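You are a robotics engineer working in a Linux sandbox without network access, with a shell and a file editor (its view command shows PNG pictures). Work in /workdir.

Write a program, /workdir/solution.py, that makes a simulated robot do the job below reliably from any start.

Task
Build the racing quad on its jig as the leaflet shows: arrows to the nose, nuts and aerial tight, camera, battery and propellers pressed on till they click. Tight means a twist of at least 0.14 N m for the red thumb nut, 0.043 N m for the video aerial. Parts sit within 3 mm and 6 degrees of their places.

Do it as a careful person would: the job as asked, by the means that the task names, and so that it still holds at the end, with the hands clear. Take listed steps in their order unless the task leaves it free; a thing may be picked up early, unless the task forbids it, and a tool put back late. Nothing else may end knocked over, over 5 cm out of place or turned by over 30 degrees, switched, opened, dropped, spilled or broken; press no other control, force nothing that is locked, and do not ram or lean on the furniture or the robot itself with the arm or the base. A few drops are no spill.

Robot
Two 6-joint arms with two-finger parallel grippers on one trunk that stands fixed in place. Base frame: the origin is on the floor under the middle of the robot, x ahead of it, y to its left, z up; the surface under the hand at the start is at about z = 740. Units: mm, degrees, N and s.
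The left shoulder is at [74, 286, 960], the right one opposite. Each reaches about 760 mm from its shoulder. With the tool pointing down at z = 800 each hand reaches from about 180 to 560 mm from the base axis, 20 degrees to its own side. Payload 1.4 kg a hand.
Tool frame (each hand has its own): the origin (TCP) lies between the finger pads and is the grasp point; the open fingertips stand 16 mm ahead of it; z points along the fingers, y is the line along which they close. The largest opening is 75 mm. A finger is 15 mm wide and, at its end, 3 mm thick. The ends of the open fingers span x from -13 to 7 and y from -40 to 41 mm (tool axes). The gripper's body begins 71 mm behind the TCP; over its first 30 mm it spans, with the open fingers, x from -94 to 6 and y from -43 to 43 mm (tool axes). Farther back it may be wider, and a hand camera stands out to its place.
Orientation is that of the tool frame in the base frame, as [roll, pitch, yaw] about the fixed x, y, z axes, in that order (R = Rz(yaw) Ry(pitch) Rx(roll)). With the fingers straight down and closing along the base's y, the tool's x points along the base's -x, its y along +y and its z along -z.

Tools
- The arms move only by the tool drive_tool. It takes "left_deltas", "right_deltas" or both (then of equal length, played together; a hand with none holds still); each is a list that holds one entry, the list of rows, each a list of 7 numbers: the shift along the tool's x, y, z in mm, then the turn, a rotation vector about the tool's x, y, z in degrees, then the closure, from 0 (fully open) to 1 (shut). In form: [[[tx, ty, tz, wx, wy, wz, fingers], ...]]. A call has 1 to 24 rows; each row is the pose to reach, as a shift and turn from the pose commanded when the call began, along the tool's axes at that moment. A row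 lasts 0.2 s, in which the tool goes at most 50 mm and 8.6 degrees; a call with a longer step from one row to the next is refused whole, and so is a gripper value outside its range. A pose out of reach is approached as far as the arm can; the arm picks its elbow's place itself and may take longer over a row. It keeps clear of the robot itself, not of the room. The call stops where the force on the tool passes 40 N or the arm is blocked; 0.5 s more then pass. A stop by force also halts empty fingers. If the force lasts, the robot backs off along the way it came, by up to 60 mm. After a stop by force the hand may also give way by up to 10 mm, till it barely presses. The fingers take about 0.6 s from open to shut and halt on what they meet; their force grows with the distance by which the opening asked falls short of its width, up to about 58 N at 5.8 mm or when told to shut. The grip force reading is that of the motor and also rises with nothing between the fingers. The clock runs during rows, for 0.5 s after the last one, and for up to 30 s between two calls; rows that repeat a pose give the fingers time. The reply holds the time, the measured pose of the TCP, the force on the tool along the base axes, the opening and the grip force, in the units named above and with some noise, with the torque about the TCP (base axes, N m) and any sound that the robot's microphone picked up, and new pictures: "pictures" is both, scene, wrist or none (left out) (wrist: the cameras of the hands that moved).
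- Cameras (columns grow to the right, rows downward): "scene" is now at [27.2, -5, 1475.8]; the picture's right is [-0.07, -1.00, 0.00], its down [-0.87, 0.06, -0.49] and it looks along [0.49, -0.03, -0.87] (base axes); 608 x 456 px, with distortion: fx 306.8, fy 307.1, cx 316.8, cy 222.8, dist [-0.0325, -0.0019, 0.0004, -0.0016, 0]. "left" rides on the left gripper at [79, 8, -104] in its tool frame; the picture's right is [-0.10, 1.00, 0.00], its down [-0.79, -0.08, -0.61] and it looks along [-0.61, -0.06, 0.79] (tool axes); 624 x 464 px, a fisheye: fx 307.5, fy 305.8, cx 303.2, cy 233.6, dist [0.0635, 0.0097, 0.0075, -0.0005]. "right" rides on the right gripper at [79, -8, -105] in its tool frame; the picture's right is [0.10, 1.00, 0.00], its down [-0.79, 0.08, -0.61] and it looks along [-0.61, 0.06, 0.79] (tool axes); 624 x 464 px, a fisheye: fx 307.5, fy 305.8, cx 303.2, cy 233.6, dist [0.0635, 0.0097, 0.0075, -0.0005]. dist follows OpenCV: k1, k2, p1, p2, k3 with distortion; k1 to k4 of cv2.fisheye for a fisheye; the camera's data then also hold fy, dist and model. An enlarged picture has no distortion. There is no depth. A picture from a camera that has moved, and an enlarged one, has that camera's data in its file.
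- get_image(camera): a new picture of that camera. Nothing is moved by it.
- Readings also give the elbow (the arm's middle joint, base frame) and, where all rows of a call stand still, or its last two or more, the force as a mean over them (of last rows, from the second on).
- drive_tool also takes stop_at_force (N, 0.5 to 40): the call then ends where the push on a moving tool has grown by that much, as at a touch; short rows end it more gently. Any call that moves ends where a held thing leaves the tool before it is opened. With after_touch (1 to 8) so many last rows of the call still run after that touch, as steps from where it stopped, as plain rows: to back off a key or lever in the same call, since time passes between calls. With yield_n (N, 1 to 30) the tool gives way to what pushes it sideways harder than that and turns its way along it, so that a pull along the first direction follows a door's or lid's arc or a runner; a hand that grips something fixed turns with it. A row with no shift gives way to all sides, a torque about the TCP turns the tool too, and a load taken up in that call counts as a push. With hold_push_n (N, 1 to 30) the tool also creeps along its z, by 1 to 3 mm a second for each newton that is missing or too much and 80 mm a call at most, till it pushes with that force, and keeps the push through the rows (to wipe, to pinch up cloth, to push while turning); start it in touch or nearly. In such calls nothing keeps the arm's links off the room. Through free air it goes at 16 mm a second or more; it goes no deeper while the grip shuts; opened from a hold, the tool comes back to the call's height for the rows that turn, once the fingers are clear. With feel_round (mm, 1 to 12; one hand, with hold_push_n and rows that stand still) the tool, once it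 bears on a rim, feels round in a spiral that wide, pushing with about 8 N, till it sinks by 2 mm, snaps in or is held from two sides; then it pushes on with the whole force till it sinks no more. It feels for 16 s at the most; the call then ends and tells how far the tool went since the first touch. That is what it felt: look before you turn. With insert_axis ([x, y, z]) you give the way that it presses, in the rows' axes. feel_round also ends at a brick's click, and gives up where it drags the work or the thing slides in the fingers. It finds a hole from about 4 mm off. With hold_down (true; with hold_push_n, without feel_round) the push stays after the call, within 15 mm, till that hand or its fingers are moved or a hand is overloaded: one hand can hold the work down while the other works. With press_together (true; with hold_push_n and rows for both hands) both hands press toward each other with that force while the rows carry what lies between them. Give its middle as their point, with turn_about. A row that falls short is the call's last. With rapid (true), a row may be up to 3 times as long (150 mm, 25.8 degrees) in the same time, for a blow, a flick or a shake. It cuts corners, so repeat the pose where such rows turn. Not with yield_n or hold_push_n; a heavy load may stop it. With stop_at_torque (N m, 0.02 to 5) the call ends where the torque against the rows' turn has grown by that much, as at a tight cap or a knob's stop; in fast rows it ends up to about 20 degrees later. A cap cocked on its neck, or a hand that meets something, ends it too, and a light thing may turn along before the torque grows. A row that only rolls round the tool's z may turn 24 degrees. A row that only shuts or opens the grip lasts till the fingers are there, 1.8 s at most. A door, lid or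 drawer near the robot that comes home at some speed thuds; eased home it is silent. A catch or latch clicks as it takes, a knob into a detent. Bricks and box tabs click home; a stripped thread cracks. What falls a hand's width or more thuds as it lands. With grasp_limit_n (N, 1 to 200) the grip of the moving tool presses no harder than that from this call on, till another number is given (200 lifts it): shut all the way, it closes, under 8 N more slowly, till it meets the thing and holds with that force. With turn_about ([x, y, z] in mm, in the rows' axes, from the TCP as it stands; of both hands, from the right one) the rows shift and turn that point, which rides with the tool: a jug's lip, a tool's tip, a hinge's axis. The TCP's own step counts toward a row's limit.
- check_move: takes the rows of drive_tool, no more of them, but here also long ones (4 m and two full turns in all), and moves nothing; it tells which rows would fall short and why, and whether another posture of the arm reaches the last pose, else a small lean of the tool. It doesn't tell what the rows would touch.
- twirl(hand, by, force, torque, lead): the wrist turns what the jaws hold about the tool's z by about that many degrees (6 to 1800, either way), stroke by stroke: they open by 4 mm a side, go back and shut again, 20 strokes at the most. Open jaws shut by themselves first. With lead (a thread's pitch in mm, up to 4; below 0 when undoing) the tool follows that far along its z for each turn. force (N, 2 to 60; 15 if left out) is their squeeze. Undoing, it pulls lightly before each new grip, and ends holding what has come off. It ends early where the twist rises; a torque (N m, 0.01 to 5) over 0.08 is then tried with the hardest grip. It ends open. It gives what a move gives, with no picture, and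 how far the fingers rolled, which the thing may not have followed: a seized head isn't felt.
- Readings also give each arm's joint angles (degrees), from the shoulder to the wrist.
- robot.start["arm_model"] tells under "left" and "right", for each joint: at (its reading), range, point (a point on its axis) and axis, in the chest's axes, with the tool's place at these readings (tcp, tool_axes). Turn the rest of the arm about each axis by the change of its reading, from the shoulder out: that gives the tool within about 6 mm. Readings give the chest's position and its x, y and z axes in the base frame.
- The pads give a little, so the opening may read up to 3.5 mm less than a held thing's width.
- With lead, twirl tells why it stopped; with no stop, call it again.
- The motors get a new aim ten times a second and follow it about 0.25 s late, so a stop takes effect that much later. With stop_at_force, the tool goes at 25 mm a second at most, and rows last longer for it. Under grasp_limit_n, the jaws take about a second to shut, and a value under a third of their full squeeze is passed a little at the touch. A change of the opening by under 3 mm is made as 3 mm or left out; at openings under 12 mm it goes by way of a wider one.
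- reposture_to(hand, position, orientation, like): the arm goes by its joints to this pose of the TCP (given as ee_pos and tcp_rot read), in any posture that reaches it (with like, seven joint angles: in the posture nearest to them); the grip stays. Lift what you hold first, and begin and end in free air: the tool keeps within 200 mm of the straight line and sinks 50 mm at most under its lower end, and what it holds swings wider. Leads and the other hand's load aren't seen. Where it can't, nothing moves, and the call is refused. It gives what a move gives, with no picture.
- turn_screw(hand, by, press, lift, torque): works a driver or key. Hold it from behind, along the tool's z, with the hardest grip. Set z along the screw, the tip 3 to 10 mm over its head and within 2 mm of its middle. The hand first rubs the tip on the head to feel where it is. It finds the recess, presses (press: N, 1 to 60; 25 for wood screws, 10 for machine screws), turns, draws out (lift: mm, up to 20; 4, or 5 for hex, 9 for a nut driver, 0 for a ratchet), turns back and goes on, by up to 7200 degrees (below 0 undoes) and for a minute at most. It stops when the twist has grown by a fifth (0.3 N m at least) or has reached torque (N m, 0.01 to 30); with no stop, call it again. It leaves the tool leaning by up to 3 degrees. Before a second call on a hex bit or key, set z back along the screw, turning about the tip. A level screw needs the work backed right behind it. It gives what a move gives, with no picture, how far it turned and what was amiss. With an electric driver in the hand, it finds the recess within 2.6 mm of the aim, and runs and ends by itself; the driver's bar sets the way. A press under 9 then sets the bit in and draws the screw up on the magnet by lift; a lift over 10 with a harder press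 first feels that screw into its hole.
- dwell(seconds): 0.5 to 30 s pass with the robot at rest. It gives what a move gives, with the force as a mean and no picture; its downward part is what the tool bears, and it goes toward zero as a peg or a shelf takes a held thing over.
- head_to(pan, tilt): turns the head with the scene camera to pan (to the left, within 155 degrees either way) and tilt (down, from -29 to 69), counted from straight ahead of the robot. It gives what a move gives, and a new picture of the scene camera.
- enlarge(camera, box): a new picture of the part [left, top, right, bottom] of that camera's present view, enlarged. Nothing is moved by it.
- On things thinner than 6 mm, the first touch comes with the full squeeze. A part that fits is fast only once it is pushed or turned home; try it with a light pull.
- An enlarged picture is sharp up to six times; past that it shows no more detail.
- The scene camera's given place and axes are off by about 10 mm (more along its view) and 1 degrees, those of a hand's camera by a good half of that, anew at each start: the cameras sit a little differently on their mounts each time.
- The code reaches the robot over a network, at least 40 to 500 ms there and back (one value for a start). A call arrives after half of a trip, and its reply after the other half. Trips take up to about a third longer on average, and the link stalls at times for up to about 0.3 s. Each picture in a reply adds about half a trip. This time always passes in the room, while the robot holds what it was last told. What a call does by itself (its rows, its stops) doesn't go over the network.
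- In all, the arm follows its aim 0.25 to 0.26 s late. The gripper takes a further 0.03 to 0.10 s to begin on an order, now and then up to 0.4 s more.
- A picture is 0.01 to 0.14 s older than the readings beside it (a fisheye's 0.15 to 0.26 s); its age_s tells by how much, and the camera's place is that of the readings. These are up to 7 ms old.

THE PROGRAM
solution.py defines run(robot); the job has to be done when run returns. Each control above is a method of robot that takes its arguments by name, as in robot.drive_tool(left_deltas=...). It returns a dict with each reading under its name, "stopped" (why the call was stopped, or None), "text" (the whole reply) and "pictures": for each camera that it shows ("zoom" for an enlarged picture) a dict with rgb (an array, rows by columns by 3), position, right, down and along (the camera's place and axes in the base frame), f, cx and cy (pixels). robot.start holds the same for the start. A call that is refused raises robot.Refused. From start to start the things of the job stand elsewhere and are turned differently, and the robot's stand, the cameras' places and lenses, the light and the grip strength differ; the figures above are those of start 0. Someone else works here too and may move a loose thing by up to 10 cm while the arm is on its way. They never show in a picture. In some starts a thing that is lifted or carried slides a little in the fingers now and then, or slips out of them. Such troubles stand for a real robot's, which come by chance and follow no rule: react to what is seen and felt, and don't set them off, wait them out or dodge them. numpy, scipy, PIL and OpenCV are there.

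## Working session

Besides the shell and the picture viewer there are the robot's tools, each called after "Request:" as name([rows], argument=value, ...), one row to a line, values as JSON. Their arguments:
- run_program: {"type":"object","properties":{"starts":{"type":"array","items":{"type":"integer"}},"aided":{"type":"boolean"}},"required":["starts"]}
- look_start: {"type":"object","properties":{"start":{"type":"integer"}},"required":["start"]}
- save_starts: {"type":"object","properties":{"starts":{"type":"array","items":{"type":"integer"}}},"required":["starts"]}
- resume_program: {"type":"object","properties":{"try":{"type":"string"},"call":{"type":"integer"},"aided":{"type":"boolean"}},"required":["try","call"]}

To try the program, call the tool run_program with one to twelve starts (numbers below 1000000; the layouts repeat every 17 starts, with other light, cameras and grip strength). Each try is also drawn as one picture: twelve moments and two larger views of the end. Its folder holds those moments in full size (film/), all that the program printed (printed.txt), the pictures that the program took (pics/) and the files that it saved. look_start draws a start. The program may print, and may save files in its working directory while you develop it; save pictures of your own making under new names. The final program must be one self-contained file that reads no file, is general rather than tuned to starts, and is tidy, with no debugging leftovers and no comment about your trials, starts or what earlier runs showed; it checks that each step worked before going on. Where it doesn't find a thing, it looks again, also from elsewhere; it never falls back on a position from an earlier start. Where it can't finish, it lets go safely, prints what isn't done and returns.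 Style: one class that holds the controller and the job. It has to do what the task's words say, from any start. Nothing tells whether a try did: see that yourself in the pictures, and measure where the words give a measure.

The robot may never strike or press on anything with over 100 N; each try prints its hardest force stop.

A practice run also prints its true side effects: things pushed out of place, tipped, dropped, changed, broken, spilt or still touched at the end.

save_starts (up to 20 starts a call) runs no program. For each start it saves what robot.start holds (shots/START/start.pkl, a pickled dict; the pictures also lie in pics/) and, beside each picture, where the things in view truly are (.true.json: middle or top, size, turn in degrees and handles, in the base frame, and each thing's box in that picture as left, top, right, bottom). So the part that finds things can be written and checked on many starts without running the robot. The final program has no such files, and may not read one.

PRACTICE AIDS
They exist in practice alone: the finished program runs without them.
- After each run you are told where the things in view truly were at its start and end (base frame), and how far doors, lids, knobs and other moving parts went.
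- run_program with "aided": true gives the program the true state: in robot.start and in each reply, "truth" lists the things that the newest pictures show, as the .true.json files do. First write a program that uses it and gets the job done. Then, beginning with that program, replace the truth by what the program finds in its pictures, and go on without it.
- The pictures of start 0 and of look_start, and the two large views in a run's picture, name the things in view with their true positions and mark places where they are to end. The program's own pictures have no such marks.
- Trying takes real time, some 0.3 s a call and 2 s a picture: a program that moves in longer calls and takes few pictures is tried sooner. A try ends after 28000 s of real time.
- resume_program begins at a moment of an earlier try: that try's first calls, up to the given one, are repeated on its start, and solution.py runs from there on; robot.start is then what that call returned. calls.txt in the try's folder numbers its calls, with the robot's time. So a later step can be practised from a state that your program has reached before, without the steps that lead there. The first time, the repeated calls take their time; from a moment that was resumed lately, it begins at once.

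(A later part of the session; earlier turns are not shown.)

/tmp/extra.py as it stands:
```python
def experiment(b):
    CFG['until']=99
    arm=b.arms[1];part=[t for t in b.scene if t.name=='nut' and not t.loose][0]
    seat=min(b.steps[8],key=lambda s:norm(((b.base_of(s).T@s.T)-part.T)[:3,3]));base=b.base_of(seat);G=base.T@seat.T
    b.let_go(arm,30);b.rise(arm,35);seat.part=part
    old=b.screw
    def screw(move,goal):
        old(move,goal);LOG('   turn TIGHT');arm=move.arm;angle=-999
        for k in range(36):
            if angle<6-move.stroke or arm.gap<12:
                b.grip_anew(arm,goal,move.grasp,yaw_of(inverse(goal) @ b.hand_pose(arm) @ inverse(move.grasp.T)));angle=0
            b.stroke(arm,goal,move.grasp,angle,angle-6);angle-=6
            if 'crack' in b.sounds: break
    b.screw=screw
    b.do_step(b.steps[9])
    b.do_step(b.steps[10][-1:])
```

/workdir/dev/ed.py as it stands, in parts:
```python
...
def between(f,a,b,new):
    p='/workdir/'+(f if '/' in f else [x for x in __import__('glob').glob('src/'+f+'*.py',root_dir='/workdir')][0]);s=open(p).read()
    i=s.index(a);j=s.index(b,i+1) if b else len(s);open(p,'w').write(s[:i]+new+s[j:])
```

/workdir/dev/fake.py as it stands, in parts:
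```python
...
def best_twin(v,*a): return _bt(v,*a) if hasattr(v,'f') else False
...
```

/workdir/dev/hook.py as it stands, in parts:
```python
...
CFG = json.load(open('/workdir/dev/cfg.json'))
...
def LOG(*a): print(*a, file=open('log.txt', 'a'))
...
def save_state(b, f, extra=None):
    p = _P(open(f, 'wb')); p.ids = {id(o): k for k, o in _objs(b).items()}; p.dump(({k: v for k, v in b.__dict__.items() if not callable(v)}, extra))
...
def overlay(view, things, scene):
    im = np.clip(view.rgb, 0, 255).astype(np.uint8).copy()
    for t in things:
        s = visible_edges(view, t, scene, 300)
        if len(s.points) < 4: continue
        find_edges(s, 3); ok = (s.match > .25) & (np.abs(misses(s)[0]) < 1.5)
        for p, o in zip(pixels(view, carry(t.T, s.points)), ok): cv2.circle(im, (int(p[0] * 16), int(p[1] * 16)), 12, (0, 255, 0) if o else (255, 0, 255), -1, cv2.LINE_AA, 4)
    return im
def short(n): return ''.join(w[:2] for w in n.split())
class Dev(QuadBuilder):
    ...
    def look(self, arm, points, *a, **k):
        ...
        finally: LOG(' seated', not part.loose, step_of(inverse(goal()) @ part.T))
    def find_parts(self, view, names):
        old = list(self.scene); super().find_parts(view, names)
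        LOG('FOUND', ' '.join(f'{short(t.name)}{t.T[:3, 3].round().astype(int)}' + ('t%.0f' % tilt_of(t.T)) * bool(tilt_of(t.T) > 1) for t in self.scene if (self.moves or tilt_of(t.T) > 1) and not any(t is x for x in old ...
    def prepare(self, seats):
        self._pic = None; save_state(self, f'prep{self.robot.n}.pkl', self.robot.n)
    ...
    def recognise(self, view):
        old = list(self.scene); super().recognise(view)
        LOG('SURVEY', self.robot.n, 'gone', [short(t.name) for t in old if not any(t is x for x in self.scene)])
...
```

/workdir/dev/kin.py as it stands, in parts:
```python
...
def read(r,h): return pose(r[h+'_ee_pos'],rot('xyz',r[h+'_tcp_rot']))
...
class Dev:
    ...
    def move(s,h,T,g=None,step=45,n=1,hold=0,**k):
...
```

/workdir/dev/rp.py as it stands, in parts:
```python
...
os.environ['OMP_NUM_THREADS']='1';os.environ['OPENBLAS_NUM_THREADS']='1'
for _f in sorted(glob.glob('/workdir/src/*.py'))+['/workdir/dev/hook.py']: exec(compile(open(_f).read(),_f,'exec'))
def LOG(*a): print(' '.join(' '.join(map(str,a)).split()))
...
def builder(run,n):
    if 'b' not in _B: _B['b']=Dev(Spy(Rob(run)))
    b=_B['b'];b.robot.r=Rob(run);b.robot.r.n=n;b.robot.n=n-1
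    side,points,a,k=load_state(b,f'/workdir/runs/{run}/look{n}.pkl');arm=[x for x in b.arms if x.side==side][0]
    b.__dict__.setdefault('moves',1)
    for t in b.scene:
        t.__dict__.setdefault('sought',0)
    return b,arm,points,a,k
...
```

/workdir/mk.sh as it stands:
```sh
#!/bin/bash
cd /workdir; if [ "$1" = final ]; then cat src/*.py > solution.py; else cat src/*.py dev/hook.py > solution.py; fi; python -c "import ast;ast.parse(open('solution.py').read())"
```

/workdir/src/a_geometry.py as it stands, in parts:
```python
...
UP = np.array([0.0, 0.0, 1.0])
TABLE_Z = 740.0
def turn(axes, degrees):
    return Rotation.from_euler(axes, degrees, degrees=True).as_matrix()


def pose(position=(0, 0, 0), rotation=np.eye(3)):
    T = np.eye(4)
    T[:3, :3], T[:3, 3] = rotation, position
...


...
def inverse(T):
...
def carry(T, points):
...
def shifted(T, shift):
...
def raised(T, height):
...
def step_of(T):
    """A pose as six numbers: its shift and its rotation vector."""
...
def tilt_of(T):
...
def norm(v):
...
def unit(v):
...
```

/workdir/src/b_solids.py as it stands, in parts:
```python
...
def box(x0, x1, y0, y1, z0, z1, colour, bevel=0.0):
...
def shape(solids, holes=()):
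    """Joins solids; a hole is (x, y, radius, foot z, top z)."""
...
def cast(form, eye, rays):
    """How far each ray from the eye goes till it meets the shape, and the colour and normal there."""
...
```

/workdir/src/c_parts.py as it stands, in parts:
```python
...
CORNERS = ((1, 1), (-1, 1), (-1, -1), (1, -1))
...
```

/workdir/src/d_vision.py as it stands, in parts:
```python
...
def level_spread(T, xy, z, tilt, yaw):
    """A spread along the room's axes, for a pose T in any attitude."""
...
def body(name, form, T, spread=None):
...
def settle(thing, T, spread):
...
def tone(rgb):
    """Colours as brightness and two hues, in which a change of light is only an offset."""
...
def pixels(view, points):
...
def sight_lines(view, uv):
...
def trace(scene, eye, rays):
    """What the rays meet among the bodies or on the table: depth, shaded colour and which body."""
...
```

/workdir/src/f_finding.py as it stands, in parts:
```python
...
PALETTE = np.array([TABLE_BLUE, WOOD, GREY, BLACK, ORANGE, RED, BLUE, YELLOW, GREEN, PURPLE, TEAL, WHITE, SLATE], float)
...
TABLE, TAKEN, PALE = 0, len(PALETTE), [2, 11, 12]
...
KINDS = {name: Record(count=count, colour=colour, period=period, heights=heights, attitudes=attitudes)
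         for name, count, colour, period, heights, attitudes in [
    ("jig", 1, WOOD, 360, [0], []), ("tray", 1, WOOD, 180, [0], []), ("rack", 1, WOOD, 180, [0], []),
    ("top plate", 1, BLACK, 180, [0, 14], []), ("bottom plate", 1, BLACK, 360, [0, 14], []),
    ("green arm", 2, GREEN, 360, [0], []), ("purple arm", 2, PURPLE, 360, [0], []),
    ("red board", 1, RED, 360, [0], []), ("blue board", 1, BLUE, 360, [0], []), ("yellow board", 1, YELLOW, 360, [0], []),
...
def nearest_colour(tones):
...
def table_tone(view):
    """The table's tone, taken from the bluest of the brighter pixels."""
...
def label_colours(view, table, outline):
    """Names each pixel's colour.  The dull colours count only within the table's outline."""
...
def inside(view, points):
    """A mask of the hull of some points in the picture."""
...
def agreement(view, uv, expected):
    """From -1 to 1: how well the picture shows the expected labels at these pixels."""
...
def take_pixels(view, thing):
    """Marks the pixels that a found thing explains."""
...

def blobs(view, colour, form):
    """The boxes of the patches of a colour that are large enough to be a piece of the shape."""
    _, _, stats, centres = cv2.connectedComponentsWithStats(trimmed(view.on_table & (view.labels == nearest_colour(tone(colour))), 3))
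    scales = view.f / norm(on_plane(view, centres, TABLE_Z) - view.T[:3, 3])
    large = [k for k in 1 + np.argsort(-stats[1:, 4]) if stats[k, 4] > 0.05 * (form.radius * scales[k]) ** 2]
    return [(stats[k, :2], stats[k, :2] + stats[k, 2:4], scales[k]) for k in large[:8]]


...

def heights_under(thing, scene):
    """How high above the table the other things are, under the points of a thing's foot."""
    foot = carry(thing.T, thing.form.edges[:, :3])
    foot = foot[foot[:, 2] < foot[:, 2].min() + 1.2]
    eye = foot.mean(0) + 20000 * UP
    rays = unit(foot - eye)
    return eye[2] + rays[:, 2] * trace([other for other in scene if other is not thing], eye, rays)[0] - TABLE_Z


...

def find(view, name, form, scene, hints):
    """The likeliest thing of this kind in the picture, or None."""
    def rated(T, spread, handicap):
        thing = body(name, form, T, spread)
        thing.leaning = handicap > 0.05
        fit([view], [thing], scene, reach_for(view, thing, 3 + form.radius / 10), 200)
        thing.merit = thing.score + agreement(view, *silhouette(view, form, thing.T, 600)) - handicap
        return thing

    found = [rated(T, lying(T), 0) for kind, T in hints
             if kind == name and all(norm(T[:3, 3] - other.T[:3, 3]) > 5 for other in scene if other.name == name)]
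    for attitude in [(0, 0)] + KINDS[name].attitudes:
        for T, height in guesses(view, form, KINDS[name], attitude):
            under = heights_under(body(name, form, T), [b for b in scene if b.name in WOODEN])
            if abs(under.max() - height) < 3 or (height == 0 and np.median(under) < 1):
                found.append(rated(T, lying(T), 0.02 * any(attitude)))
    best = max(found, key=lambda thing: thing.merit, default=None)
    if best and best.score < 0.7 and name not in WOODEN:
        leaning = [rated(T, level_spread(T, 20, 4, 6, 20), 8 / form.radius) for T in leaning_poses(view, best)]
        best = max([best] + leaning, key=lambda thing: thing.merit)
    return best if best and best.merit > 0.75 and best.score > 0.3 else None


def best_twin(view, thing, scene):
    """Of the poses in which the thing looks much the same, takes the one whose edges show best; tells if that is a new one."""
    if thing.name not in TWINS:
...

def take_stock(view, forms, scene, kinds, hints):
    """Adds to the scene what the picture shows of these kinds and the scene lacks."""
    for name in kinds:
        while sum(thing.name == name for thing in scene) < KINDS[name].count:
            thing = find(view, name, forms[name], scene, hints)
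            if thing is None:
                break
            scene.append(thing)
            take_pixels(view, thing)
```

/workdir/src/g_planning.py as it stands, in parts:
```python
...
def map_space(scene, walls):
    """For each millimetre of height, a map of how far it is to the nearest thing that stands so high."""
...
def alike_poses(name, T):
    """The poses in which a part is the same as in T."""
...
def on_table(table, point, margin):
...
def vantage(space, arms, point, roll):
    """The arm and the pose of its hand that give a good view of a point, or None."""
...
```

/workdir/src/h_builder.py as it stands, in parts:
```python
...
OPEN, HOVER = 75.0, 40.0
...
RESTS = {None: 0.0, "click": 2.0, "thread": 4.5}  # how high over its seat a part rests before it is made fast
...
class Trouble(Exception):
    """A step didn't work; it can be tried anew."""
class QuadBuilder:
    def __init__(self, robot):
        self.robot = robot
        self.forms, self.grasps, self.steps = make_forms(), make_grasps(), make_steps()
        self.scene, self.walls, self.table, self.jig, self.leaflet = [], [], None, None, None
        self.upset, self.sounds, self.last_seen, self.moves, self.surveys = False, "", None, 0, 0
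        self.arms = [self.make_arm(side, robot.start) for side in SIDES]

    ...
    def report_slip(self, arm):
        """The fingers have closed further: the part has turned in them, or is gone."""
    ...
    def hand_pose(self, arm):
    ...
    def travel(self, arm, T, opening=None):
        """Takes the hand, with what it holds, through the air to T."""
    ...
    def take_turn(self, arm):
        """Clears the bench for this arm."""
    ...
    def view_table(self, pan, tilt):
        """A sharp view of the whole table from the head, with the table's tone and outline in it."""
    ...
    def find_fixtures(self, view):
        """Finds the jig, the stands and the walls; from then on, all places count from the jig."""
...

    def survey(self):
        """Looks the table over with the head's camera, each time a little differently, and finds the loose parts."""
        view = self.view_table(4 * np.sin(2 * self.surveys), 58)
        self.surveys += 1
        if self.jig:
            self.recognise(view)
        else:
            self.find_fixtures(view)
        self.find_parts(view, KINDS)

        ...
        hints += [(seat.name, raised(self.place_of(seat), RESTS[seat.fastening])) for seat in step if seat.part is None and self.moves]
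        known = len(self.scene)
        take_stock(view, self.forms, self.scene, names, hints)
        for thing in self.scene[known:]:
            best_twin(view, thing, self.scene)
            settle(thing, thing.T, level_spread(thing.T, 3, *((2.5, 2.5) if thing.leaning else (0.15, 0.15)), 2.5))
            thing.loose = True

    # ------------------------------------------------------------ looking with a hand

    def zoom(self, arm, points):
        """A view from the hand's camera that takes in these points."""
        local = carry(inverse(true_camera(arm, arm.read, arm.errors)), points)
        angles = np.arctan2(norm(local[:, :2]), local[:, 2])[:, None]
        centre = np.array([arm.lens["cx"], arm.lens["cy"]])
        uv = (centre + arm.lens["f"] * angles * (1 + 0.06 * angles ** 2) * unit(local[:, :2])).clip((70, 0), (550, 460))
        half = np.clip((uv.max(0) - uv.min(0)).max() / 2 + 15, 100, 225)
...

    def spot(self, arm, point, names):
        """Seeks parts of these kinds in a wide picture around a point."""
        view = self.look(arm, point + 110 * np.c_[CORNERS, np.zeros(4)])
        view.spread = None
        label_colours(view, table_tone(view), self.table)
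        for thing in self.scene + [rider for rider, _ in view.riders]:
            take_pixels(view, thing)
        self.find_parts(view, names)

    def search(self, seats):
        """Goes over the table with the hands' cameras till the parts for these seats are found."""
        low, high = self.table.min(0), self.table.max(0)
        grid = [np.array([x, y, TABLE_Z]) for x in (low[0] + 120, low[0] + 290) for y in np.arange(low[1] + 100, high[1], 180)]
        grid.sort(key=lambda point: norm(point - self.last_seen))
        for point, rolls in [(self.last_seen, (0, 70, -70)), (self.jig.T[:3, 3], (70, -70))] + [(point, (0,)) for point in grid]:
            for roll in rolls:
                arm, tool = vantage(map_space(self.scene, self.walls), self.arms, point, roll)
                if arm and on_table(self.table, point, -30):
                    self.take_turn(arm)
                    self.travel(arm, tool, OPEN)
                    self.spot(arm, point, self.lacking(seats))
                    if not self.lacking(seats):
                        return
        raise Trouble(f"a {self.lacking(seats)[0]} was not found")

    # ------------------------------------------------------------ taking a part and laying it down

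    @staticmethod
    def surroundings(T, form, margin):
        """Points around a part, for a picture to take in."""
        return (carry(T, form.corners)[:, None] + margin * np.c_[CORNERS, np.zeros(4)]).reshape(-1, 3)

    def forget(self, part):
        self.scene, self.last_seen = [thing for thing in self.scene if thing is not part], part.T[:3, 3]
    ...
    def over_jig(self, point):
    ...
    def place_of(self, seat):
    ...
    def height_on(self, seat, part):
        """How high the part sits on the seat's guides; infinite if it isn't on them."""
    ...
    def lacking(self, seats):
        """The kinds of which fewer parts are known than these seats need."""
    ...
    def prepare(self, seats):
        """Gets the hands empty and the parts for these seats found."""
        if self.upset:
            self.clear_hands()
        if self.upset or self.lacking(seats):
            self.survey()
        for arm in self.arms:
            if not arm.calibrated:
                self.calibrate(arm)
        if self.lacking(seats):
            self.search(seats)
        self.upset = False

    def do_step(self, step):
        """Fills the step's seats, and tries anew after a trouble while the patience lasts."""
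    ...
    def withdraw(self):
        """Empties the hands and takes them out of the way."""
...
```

```bash
cd /workdir; ./ed <<'E'
sub('f_','''def blobs(view, colour, form):''','''def take_explained(view, scene):
    """Marks just those pixels whose colours the scene explains, for a part may lie on top of it."""
    grid = np.stack(np.meshgrid(*[np.arange(1, size, 3) for size in view.size]), -1)
    rows = [trace(scene, view.T[:3, 3], sight_lines(view, uv.reshape(-1, 2)))[1] for uv in np.array_split(grid, 8)]
    expected = nearest_colour(tone(np.vstack(rows))).reshape(grid.shape[:2])
    for label in range(1, TAKEN):
        explained = cv2.dilate(np.isin(expected, PALE if label in PALE else label).astype(np.uint8), np.ones((3, 3)))
        view.labels[(view.labels == label) & (cv2.resize(explained, view.size) > 0)] = TAKEN


def blobs(view, colour, form):''',
'''def heights_under(thing, scene):''','''def facing(direction):
    """Some axes whose z points in this direction."""
    x = unit(np.cross((0.6, 0.8, 0.031), direction))
    return np.array([x, np.cross(direction, x), direction]).T


def tumbled_guesses(view, form, low, high, distance):
    """Poses at this distance, in attitudes all round, whose colours agree best with the picture around a box."""
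    eye, axes, found = view.T[:3, 3], facing(sight_lines(view, (low + high) / 2)), []
    margin = 0.4 * form.radius * view.f / distance
    stride = np.sqrt(np.prod(high - low + 2 * margin) / 350)
    spots = np.stack(np.meshgrid(*[np.arange(a - margin, b + margin, stride) for a, b in zip(low, high)]), -1).reshape(-1, 2)
    grid = np.c_[form.radius * np.mgrid[-1:1:36j, -1:1:36j].reshape(2, -1).T, np.full(36 * 36, distance)]
    spins = axes @ turn("z", np.arange(0, 360, 12)[:, None])
    for k, z in enumerate(np.linspace(1, -1, 120)):
        own = facing(np.r_[np.sqrt(1 - z * z) * np.array([np.cos(2.4 * k), np.sin(2.4 * k)]), z])
        depth, colour, _ = cast(form, form.middle - distance * own[:, 2], unit(grid) @ own.T)
        hits = np.nonzero(np.isfinite(depth))[0]
        some = np.random.default_rng(k).permutation(hits)[:60]
        uv = pixels(view, eye + grid[some] @ spins.transpose(0, 2, 1)) - (low + high) / 2
        merits = (agreement(view, uv[:, None] + spots[:, None], nearest_colour(tone(colour[some]))) - 0.3) * len(hits)
        for spin in np.argsort(-merits.max(1))[:4]:
            T = pose(eye + distance * sight_lines(view, spots[merits[spin].argmax()]), spins[spin] @ own.T) @ pose(-form.middle)
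            found.append((merits[spin].max() * (1 + 0.08 * T[2, 2]), T))
    return found


def backed(view, form, T, scene, share):
    """The pose, moved along the line of sight till the shape meets the scene, bar a share of it that may be hidden."""
    eye = view.T[:3, 3]
    points = carry(T, form.edges[::1 + len(form.edges) // 300, :3]) - eye
    scale = np.quantile(trace(scene, eye, unit(points))[0] / norm(points), share)
    scale = min(scale, (TABLE_Z - eye[2]) / points[:, 2].min())
    return shifted(T, (scale - 1) * (carry(T, form.middle) - eye))


def fallen_poses(view, form, kind, scene):
    """Rough poses of a part that may lie anyhow, on anything."""
    found, poses = [], []
    for low, high, _ in blobs(view, kind.colour, form)[:3]:
        depths = trace(scene, view.T[:3, 3], sight_lines(view, low + (high - low) * np.mgrid[0:1:9j, 0:1:9j].reshape(2, -1).T))[0]
        near, far = np.quantile(depths, (0.1, 0.7)) - 0.3 * form.radius
        for distance in np.linspace(far, near, 1 + (far > 1.15 * near)):
            found += [(merit, T) for merit, T in tumbled_guesses(view, form, low, high, distance) if merit > 0]
    marks = np.array([form.middle + form.radius * axis for axis in (UP, -UP, (1, 0, 0) * np.sign([kind.period]))])
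    for _, T in sorted(found, key=lambda guess: -guess[0]):
        if len(poses) < 24 and all(norm(carry(T, marks) - carry(other, marks)).max() > 0.4 * form.radius for other in poses):
            poses.append(T)
    return [backed(view, form, T, scene, share) for T in poses for share in (0.02, 0.3)]


def heights_under(thing, scene):''',
'''def find(view, name, form, scene, hints):
    """The likeliest thing of this kind in the picture, or None."""''','''def find(view, name, form, scene, hints, fallen):
    """The likeliest thing of this kind in the picture, or None; if it may have fallen, it is sought in all attitudes."""''',
'''        best = max([best] + leaning, key=lambda thing: thing.merit)
''','''        best = max([best] + leaning, key=lambda thing: thing.merit)
    if fallen and not (best and best.merit > 1.6):
        found = [rated(T, level_spread(T, 20, 6, 15, 20), 0.1) for T in fallen_poses(view, form, KINDS[name], scene)]
        found = [rated(thing.T, thing.spread, 0.1) for thing in sorted(found, key=lambda thing: -thing.merit)[:8]]
        best = max(found + [best] * bool(best), key=lambda thing: thing.merit, default=None)
''','''def take_stock(view, forms, scene, kinds, hints):''','''def take_stock(view, forms, scene, kinds, hints, fallen=False):''',
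'''find(view, name, forms[name], scene, hints)''','''find(view, name, forms[name], scene, hints, fallen)''')
between('h_','    def survey(self):','    # ------------------------------------------------------------ looking with a hand','''    def survey(self, seats):
        """Looks the table over with the head's camera, each time a little differently, and finds the loose parts.
        Once the work has begun, a part for these seats that isn't plain to see is left to the hands' cameras."""
        view = self.view_table(4 * np.sin(2 * self.surveys), 58)
        labels, self.leads = view.labels.copy(), []
        self.surveys += 1
        if self.jig:
            self.recognise(view)
        else:
            self.find_fixtures(view)
        wanted = self.lacking(seats) if self.moves else []
        for part in self.find_parts(view, KINDS, False):
            if part.name in wanted and (part.merit < 1.5 or self.over_jig(part.T[:3, 3])):
                self.forget(part)
        view.labels = labels
        for name in self.lacking(seats):
            take_explained(view, self.scene)
            self.mask_leaflet(view)
            for low, high, _ in blobs(view, KINDS[name].colour, self.forms[name])[:3]:
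                ray = sight_lines(view, [(low + high) / 2])
                self.leads.append(view.T[:3, 3] + ray[0] * (trace(self.scene, view.T[:3, 3], ray)[0] - 10))

    def mask_leaflet(self, view):
        view.labels[cv2.dilate(inside(view, carry(self.leaflet.T, self.leaflet.form.edges[:, :3])), np.ones((3, 25))) > 0] = TAKEN

    def find_parts(self, view, names, fallen):
        """Adds the parts of these kinds that the view shows and the scene lacks, and gives them.
        They may stand in the rack or on a free seat."""
        self.mask_leaflet(view)
        step = next(step for step in self.steps if any(seat.part is None for seat in step))
        hints = [("sleeve", rack.T @ pose((x, 0, 6))) for rack in self.scene if rack.name == "rack" for x in (-55, 0, 55)]
        hints += [(seat.name, raised(self.place_of(seat), RESTS[seat.fastening])) for seat in step if seat.part is None and self.moves]
        known = len(self.scene)
        take_stock(view, self.forms, self.scene, names, hints, fallen)
        for thing in self.scene[known:]:
            best_twin(view, thing, self.scene)
            settle(thing, thing.T, level_spread(thing.T, 3, *((2.5, 2.5) if thing.leaning else (0.15, 0.15)), 2.5))
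            thing.loose = True
        return self.scene[known:]

''')
between('h_','    def spot(self','    # ------------------------------------------------------------ taking a part','''    def spot(self, arm, point, names):
        """Seeks parts of these kinds in a wide picture around a point."""
        view = self.look(arm, point + 100 * np.c_[CORNERS, np.zeros(4)])
        view.spread = None
        label_colours(view, table_tone(view), self.table)
        take_explained(view, self.scene)
        for thing in [rider for rider, _ in view.riders] + [thing for thing in self.scene if thing.loose and thing.name in names]:
            take_pixels(view, thing)
        self.find_parts(view, names, True)

    def search(self, seats):
        """Goes over the table with the hands' cameras till the parts for these seats are found."""
        low, high = self.table.min(0), self.table.max(0)
        grid = [np.array([x, y, TABLE_Z]) for x in (low[0] + 120, low[0] + 290) for y in np.arange(low[1] + 100, high[1], 180)]
        grid.sort(key=lambda point: norm(point - self.last_seen))
        likely = self.leads + [self.last_seen * (1, 1, 0) + (TABLE_Z + 15) * UP]
        for point, roll in [(p, roll) for roll in (0, 70, -70) for p in likely] + [(p, 0) for p in grid]:
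            arm, tool = vantage(map_space(self.scene, self.walls), self.arms, point, roll + 25 * np.sin(self.surveys))
            if arm and on_table(self.table, point, -30):
                self.take_turn(arm)
                self.travel(arm, tool, OPEN)
                self.spot(arm, point, self.lacking(seats))
                if not self.lacking(seats):
                    return
        raise Trouble(f"a {self.lacking(seats)[0]} was not found")

''')
sub('h_','''            self.survey()
''','''            self.survey(seats)
''','''        self.upset, self.sounds, self.last_seen, self.moves, self.surveys = False, "", None, 0, 0
''','''        self.upset, self.sounds, self.last_seen, self.leads, self.moves, self.surveys = False, "", None, [], 0, 0
''')
E
python - <<'E'
s=open('/workdir/dev/hook.py').read()
s=s.replace("""    def find_parts(self, view, names):
        old = list(self.scene); super().find_parts(view, names)
        LOG('FOUND', ' '.join(f'{short(t.name)}{t.T[:3, 3].round().astype(int)}' + ('t%.0f' % tilt_of(t.T)) * bool(tilt_of(t.T) > 1) for t in self.scene if (self.moves or tilt_of(t.T) > 1) and not any(t is x for x in old)), 'n', len(self.scene))
""","""    def find_parts(self, view, names, fallen):
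        t0 = time.process_time(); new = super().find_parts(view, names, fallen)
        LOG('SPOT' if fallen else 'FOUND', self.robot.n, ' '.join(f'{short(t.name)}{carry(t.T, t.form.middle).round().astype(int)}' + ('t%.0f' % tilt_of(t.T)) * bool(tilt_of(t.T) > 1) + f' s{t.score:.2f} m{t.merit:.2f}' for t in new if self.moves or tilt_of(t.T) > 1), 'n', len(self.scene), '%.0fs' % (time.process_time() - t0))
        if fallen: cv2.imwrite(f'sp{self.robot.n}.jpg', overlay(view, new, self.scene)[..., ::-1])
        return new
    def spot(self, arm, point, names):
        save_state(self, f'spot{self.robot.n + 1}.pkl', (arm.side, point, (names,), {})); super().spot(arm, point, names)
    def survey(self, seats):
        super().survey(seats)
        if self.leads: LOG('LEADS', *[p.round() for p in self.leads])
""")
open('/workdir/dev/hook.py','w').write(s)
E
cat > dev/drops.py <<'E'
# practice harness: drops each part once, skips most of the screwing
def experiment(b):
    global PATIENCE
    PATIENCE=4
    rng=np.random.default_rng(int(abs(b.arms[0].read[0,3])*1000)+CFG.get('seed',0));S=Record(left=None,done={},strokes=0,name=None)
    take,drive,stroke=b.take,b.drive,b.stroke
    def tk(move):
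        take(move);S.name=n=move.part.name;S.left=None;S.strokes=0
        if move.final and S.done.get(n,0)<KINDS[n].count and not np.isfinite(b.height_on(move.seat,move.part)):
            S.done[n]=S.done.get(n,0)+1
            if rng.random()<CFG.get('p',1) and n not in CFG.get('spare',[]): S.left=int(rng.integers(2,46))
    def dr(arm,poses,openings=None,**o):
        if arm.held and S.left is not None and not o:
            if len(poses)>S.left:
                k=S.left;S.left=None;part=arm.held;arm.held=None;gap=arm.gap
                poses=list(poses[max(0,k-21):k+2]) if k<=21 or not drive(arm,poses[:k-21]) else list(poses[k-21:k+2])
                op=np.zeros(len(poses));op[-2:]=min(75,gap+14)
                drive(arm,poses,op);T=b.hand_pose(arm)@arm.grip
                drive(arm,[arm.aim],0);arm.held=part;b.robot.dwell(seconds=2)
                t=b.robot.get_image(camera='scene').get('truth') or []
                w=part.name.split();LOG('DROP',part.name,'from',carry(T,part.form.middle).round(),'jig',b.jig.T[:2,3].round(),[(x['centre'],x['yaw'],x['tilt']) for x in t if all(y in x['name'] for y in w) and ('arm' in x['name'])==('arm' in w)])
                if arm.gap<max(arm.width-6,1.5): b.report_slip(arm)
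                raise Trouble('still held')
            S.left-=len(poses)
        return drive(arm,poses,openings,**o)
    def st(*a,**k):
        r=stroke(*a,**k);return False,1.0
    b.take,b.drive,b.stroke=tk,dr,st
    for step in b.steps:
        try: b.do_step(step)
        except Trouble as e:
            LOG('GIVEUP',e)
            if step is b.steps[0]: return
            for s in step:
                if s.part is None: s.part=body(s.name,b.forms[s.name],b.place_of(s))
    b.withdraw()
E
./mk.sh; python dev/fake.py 4; cp dev/drops.py dev/extra.py; echo '{"p":0.7}' > dev/cfg.json; ./mk.sh; python dev/fake.py 4
```

```text
The quad is built.
4 calls 379 rows 3654 39.476317167282104
The quad is built.
4 calls 424 rows 4012 38.53753185272217
```

```bash
cd /workdir; cat > dev/t30.py <<'E'
# forced all-attitude search in recorded hand views (held part or target removed from the scene)
exec(open('/workdir/dev/rp.py').read().split('if __name__')[0])
def LOG(*a):pass
run=sys.argv[1];L=open(f'/workdir/runs/{run}/log.txt').read().split('\n');ns=[];new=False;prev=None
for l in L:
    if l.startswith(' pick'): new=True
    if 'LOOK' in l:
        prev=int(l.split()[0])
        if new and sys.argv[2]=='a': ns.append(prev);new=False
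    if l.startswith(' seated') and sys.argv[2]=='s': ns.append(prev)
_g=guesses
def guesses(*a): return []
for n in ns:
    b,arm,points,a,k=builder(run,n);part=a[0] if a else min([t for t in b.scene if t.loose],key=lambda t:norm(carry(t.T,t.form.middle)-np.mean(points,0)))
    view=b.look(arm,points,*a);b.scene=[t for t in b.scene if t is not part]
    t0=time.time();view.spread=None
    label_colours(view, table_tone(view), b.table);take_explained(view,b.scene);take_pixels(view,view.riders[0][0]);b.mask_leaflet(view)
    f=find(view,part.name,part.form,b.scene,[],True)
    if f is None: print(n,part.name,'NONE',part.score);continue
    e=min([step_of(inverse(T)@f.T) for T in alike_poses(part.name,part.T)],key=lambda e:norm(e[3:]))
    print(n,part.name,'s%.2f/%.2f m%.2f'%(f.score,part.score,f.merit),carry(f.T,f.form.middle)-carry(part.T,f.form.middle),e[3:],'%.0fs'%(time.time()-t0),flush=True)
E
python dev/t30.py 028_start23 a > /tmp/a.txt 2>&1 & python dev/t30.py 028_start23 s > /tmp/b.txt 2>&1; wait; cat /tmp/a.txt /tmp/b.txt
```

```text
26 bottom plate NONE 0.664
46 purple arm s0.75/0.75 m1.44 [ 0.  -0.1  0.4] [ 0.1  0.4 -0. ] 3s
63 green arm s0.80/0.81 m1.52 [-0.1 -0.4  1. ] [0.3 0.8 0. ] 5s
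84 purple arm s0.59/0.63 m1.16 [-1.1 -0.5  0.5] [-7.5  5.8  0.2] 3s
105 green arm s0.50/0.67 m1.05 [ 1.3 -0.9 -3.2] [ 7.9  2.3 -0.1] 7s
123 red board s0.84/0.80 m1.58 [-0.  -0.2  0.1] [-0.  -0.3 -0.2] 10s
143 blue board s0.65/0.65 m1.34 [-0.2  0.1  0.3] [-0.2  0.  -0.1] 3s
160 yellow board s0.67/0.68 m1.35 [-0.1  0.5  0.4] [ 0.  -0.3 -0.1] 4s
180 camera s0.79/0.78 m1.51 [-0.  -0.2 -0.3] [-0.2 -0.1 -0.1] 3s
214 sleeve s0.78/0.78 m1.17 [0.1 0.  0.2] [ 0.1  0.6 -1.3] 7s
232 sleeve s0.40/0.62 m1.29 [104.1 -74.3  -6.6] [139.3  36.3   2. ] 10s
251 top plate s0.87/0.85 m1.74 [-0.  -0.1 -0.1] [-0.  0.  0.] 6s
271 nut s0.78/0.76 m1.59 [ 1.   1.5 -1.8] [ 1.3 -0.5 -4.6] 6s
401 nut s0.76/0.77 m1.57 [ 0.9 -1.3 -1.1] [-0.5 -0.5  7.2] 2s
554 aerial s0.72/0.72 m1.51 [-0.2  0.2  0.2] [-0.4  0.  -2.1] 4s
617 green propeller s0.79/0.78 m1.53 [ 0.   0.7 -0.9] [ 0.8 -1.1  0. ] 5s
640 purple propeller s0.77/0.76 m1.61 [-0.1  0.4 -0.6] [-0.5 -0.8  0. ] 6s
661 battery NONE 0.6978723404255319
682 purple propeller s0.81/0.79 m1.66 [ 0.   0.  -0.1] [-0.2 -0.8  0.1] 5s
705 green propeller s0.76/0.74 m1.61 [-0.   1.1 -0.8] [ 1.1 -0.4 -0.1] 5s
42 bottom plate s0.43/0.54 m1.02 [ -7.1  -0.7 -45.9] [  4.6 174.7 -11.9] 11s
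60 purple arm s0.77/0.76 m1.44 [0.1 0.  0.1] [ 0.1  0.3 -0. ] 6s
80 green arm s0.73/0.71 m1.43 [-0.2  0.1  0.6] [0.2 0.5 0. ] 5s
102 purple arm s0.77/0.74 m1.30 [0.3 0.4 0.6] [ 0.2 -0.4  0. ] 6s
119 green arm s0.69/0.71 m1.17 [-0.1  0.1  0.3] [-0.1 -0.6  0.1] 6s
139 red board s0.60/0.60 m1.07 [-0.  0. -0.] [-0.1  0.2  0. ] 8s
157 blue board s0.40/0.62 m0.83 [-0.1 -0.1 -0.4] [ -0.2   0.3 179.9] 7s
177 yellow board NONE 0.624
210 camera s0.98/0.81 m1.63 [-0.  -0.3 -0.4] [-0.1 -1.4  0. ] 4s
228 sleeve s0.87/0.85 m1.11 [-0.8 -6.1  5. ] [-1.6  0.3 -4.6] 6s
248 sleeve s0.90/0.88 m1.25 [0.  1.1 1.1] [ -43.  -172.9   -0. ] 10s
267 top plate s0.84/0.83 m1.26 [-0.   0.3  0.1] [-0.1  0.2 -0. ] 12s
397 nut s0.58/0.57 m1.47 [-0.6  0.7  0.8] [0.7 2.3 5.7] 13s
550 nut s0.56/0.33 m1.43 [ 1.7  2.5 -1.7] [ 0.  -0.3 -7.2] 8s
614 aerial NONE 0.6585365853658537
637 green propeller s0.46/0.68 m1.29 [ 35.7 -32.7 -30.3] [-9.3 12.5  0.9] 8s
657 purple propeller s0.92/0.80 m1.54 [  9.1  10.1 -15.1] [26.1 -6.  -1.2] 9s
678 battery s0.81/0.71 m1.48 [-0.1 -1.9 -3.3] [ 1.9 -3.9  0.7] 10s
701 purple propeller s0.51/0.68 m1.26 [-25.3 -23.4 -23.3] [ 3.2 17.1 -1. ] 5s
724 green propeller s0.61/0.18 m1.05 [-1.8 -1.1  0.5] [-0.1 -0.8  3.2] 4s
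```

```bash
cd /workdir; cat > dev/t31.py <<'E'
exec(open('/workdir/dev/rp.py').read().split('if __name__')[0])
def LOG(*a):pass
def labelled(view): return np.vstack([PALETTE,[255,0,255]]).astype('u1')[view.labels]
run=sys.argv[1];ims=[]
def guesses(*a): return []
for n in map(int,sys.argv[2:]):
    b,arm,points,a,k=builder(run,n);part=a[0] if a else min([t for t in b.scene if t.loose],key=lambda t:norm(carry(t.T,t.form.middle)-np.mean(points,0)))
    view=b.look(arm,points,*a);b.scene=[t for t in b.scene if t is not part]
    view.spread=None
    label_colours(view, table_tone(view), b.table);take_explained(view,b.scene);take_pixels(view,view.riders[0][0]);b.mask_leaflet(view)
    f=find(view,part.name,part.form,b.scene,[],True);L=labelled(view)
    for lo,hi,_ in blobs(view,KINDS[part.name].colour,part.form)[:3]: cv2.rectangle(L,lo,hi,(255,255,0))
    ims.append(np.vstack([cv2.resize(x,(380,380),interpolation=cv2.INTER_AREA) for x in (overlay(view,[f] if f else [],b.scene),L)]))
cv2.imwrite('/workdir/v/a.png',np.hstack(ims)[...,::-1])
E
python dev/t31.py 028_start23 26 42 232 177 661
```

```text
(no output)
```

View /workdir/v/a.png

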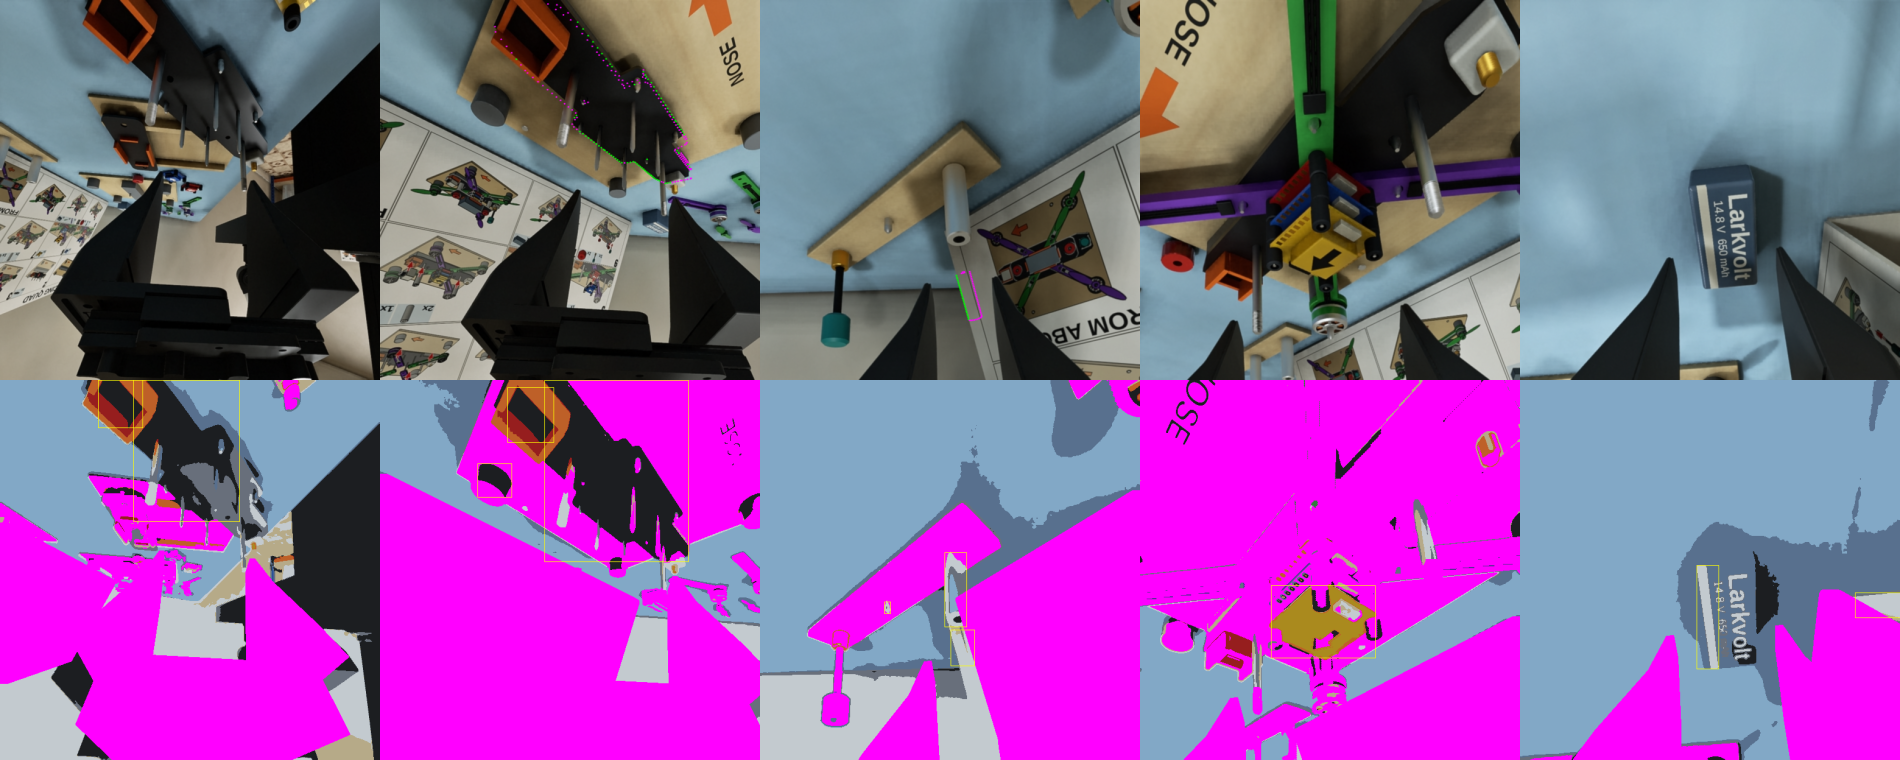

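```bash
cd /workdir; ./ed <<'E'
sub('f_','''# What it counts to see one label (column) where another (row) is expected.
CREDIT = np.eye(TAKEN, TAKEN + 1)
CREDIT[:, TABLE], CREDIT[:, TAKEN] = -1, 0.1
''','''# What it counts to see one label (column) where another (row) is expected.  TAKEN is added to the labels that known things explain.
CREDIT = np.hstack([np.eye(TAKEN), 0.1 + 0.35 * np.eye(TAKEN)])
CREDIT[:, TABLE] = -1
''','''(cv2.resize(explained, view.size) > 0)] = TAKEN''','''(cv2.resize(explained, view.size) > 0)] += TAKEN''',
'''def tumbled_guesses(view, form, low, high, distance):
    """Poses at this distance, in attitudes all round, whose colours agree best with the picture around a box."""''','''def tumbled_guesses(view, form, chief, low, high, distance):
    """Poses at this distance, in attitudes all round, that agree best with the picture; their chief colour lies about in a box."""''',
'''    margin = 0.4 * form.radius * view.f / distance
''','''    margin = 0.2 * form.radius * view.f / distance
''','''        some = np.random.default_rng(k).permutation(hits)[:60]
        uv = pixels(view, eye + grid[some] @ spins.transpose(0, 2, 1)) - (low + high) / 2
        merits = (agreement(view, uv[:, None] + spots[:, None], nearest_colour(tone(colour[some]))) - 0.3) * len(hits)
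        for spin in np.argsort(-merits.max(1))[:4]:
            T = pose(eye + distance * sight_lines(view, spots[merits[spin].argmax()]), spins[spin] @ own.T) @ pose(-form.middle)
''','''        some = np.random.default_rng(k).permutation(hits)[:60]
        expected = nearest_colour(tone(colour[some]))
        uv = pixels(view, eye + grid[some] @ spins.transpose(0, 2, 1))
        anchors = np.average(uv, 1, 0.01 + (expected == nearest_colour(tone(chief))))
        merits = (agreement(view, (uv - anchors[:, None])[:, None] + spots[:, None], expected) - 0.3) * len(hits)
        for spin in np.argsort(-merits.max(1))[:4]:
            middle = spots[merits[spin].argmax()] - anchors[spin] + (low + high) / 2
            T = pose(eye + distance * sight_lines(view, middle), spins[spin] @ own.T) @ pose(-form.middle)
''','tumbled_guesses(view, form, low, high, distance) if','tumbled_guesses(view, form, kind.colour, low, high, distance) if')
sub('h_','''        view.labels[cv2.dilate(inside(view, carry(self.leaflet.T, self.leaflet.form.edges[:, :3])), np.ones((3, 25))) > 0] = TAKEN
''','''        view.labels[cv2.dilate(inside(view, carry(self.leaflet.T, self.leaflet.form.edges[:, :3] * (1, 1.06, 1))), np.ones((3, 3))) > 0] = TAKEN
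''')
E
python dev/t30.py 028_start23 a > /tmp/a.txt 2>&1 & python dev/t30.py 028_start23 s > /tmp/b.txt 2>&1; wait; cat /tmp/a.txt /tmp/b.txt | grep -E "plate|board|sleeve|batt|aer|arm|rror"; cat dev/t24.py
```

```text
26 bottom plate NONE 0.664
46 purple arm s0.74/0.75 m1.44 [ 0.  -0.1  0.4] [0.1 0.3 0. ] 3s
63 green arm s0.82/0.81 m1.54 [-0.2 -0.6  1.4] [ 0.2  1.1 -0. ] 5s
84 purple arm s0.59/0.63 m1.18 [ 0.4  0.7 -0.5] [ 4.2  2.8 -0.3] 3s
105 green arm s0.50/0.67 m1.08 [ 1.2 -2.  -5. ] [6.4 3.  0. ] 7s
123 red board s0.84/0.80 m1.58 [-0.  -0.2  0.1] [-0.  -0.3 -0.2] 9s
143 blue board s0.66/0.65 m1.36 [-0.2  0.1  0.3] [-0.2 -0.1 -0. ] 3s
160 yellow board s0.68/0.68 m1.35 [-0.1  0.5  0.4] [ 0.  -0.3 -0.1] 3s
214 sleeve s0.41/0.78 m1.11 [134.2  19.1 -21.3] [ 19.7 -94.4  -0.8] 7s
232 sleeve s0.41/0.62 m0.82 [100.1 -71.9  -7.4] [ -9.7 -34.2   5.9] 9s
251 top plate s0.87/0.85 m1.74 [-0.  -0.1 -0.1] [-0.  0.  0.] 5s
554 aerial s0.73/0.72 m1.51 [-0.9  1.   0.8] [-0.5  0.3  5.9] 4s
661 battery s0.67/0.70 m1.36 [2.5 6.  7. ] [ 10.5 -22.6   4.3] 3s
42 bottom plate NONE 0.54
60 purple arm s0.78/0.76 m1.46 [ 0.2  0.2 -0.8] [ 0.1 -0.6  0. ] 5s
80 green arm s0.74/0.71 m1.45 [-0.1  0.2  0.6] [0.1 0.4 0. ] 5s
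102 purple arm s0.74/0.74 m1.29 [0.6 0.5 2.7] [-0.1  1.9 -0. ] 5s
119 green arm s0.69/0.71 m1.23 [-0.1  0.1  0.2] [-0.  -0.5  0. ] 5s
139 red board s0.60/0.60 m1.14 [-0.1 -0.   0.1] [-0.7 -0.1 -0. ] 8s
157 blue board s0.64/0.62 m1.19 [-0.2  0.1  0.3] [-0.  -0.  -0.1] 6s
177 yellow board NONE 0.624
228 sleeve s0.92/0.85 m1.30 [-0.2 -2.4  2.5] [ 1.  -0.7  3.9] 6s
248 sleeve s0.91/0.88 m1.29 [0.  1.1 1.1] [ 1.4 -1.2 -7.2] 11s
267 top plate s0.84/0.83 m1.42 [-0.   0.1 -0.1] [ 0.1 -0.2  0. ] 13s
614 aerial NONE 0.6585365853658537
678 battery s0.80/0.71 m1.45 [ 0.  -0.1 -0.6] [ 0.8 -1.7  0.3] 8s
# replay a head survey that ends at call n of a run
exec(open('/workdir/dev/rp.py').read().split("if __name__")[0])
class HeadRob(Rob):
    def __init__(s,run,n): super().__init__(run);s.n=n
    def head_to(s,**k):
        lens=dict(s.start['pictures']['scene']);return dict(pictures=dict(scene=lens))
    def enlarge(s,**k): s.n+=1;return dict(pictures=dict(zoom=picture(s.run,s.n)))
def head_calls(run): return [int(l.split()[0]) for l in open(f'/workdir/runs/{run}/calls.txt') if 'head_to' in l]
def head_builder(run,n,state=None):
    b=Dev(Spy(HeadRob(run,n)))
    if state: load_state(b,f'/workdir/runs/{run}/{state}.pkl')
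    for a in b.arms: a.parked=True;a.held=None
    return b
if __name__=='__main__':
    run=sys.argv[1];b=head_builder(run,head_calls(run)[0]);v=b.view_table(0,58);scene=[]
    take_stock(v,b.forms,scene,WOODEN);print([(t.name,t.score,t.merit) for t in scene])
    im=np.vstack([v.rgb.astype('u1'),np.vstack([PALETTE,[255,0,255]]).astype('u1')[v.labels]]);cv2.polylines(im,[v.outline.astype(np.int32)],True,(255,0,0),2)
    cv2.imwrite('/workdir/v/a.png',cv2.resize(im,None,fx=.6,fy=.6,interpolation=cv2.INTER_AREA)[...,::-1])
```

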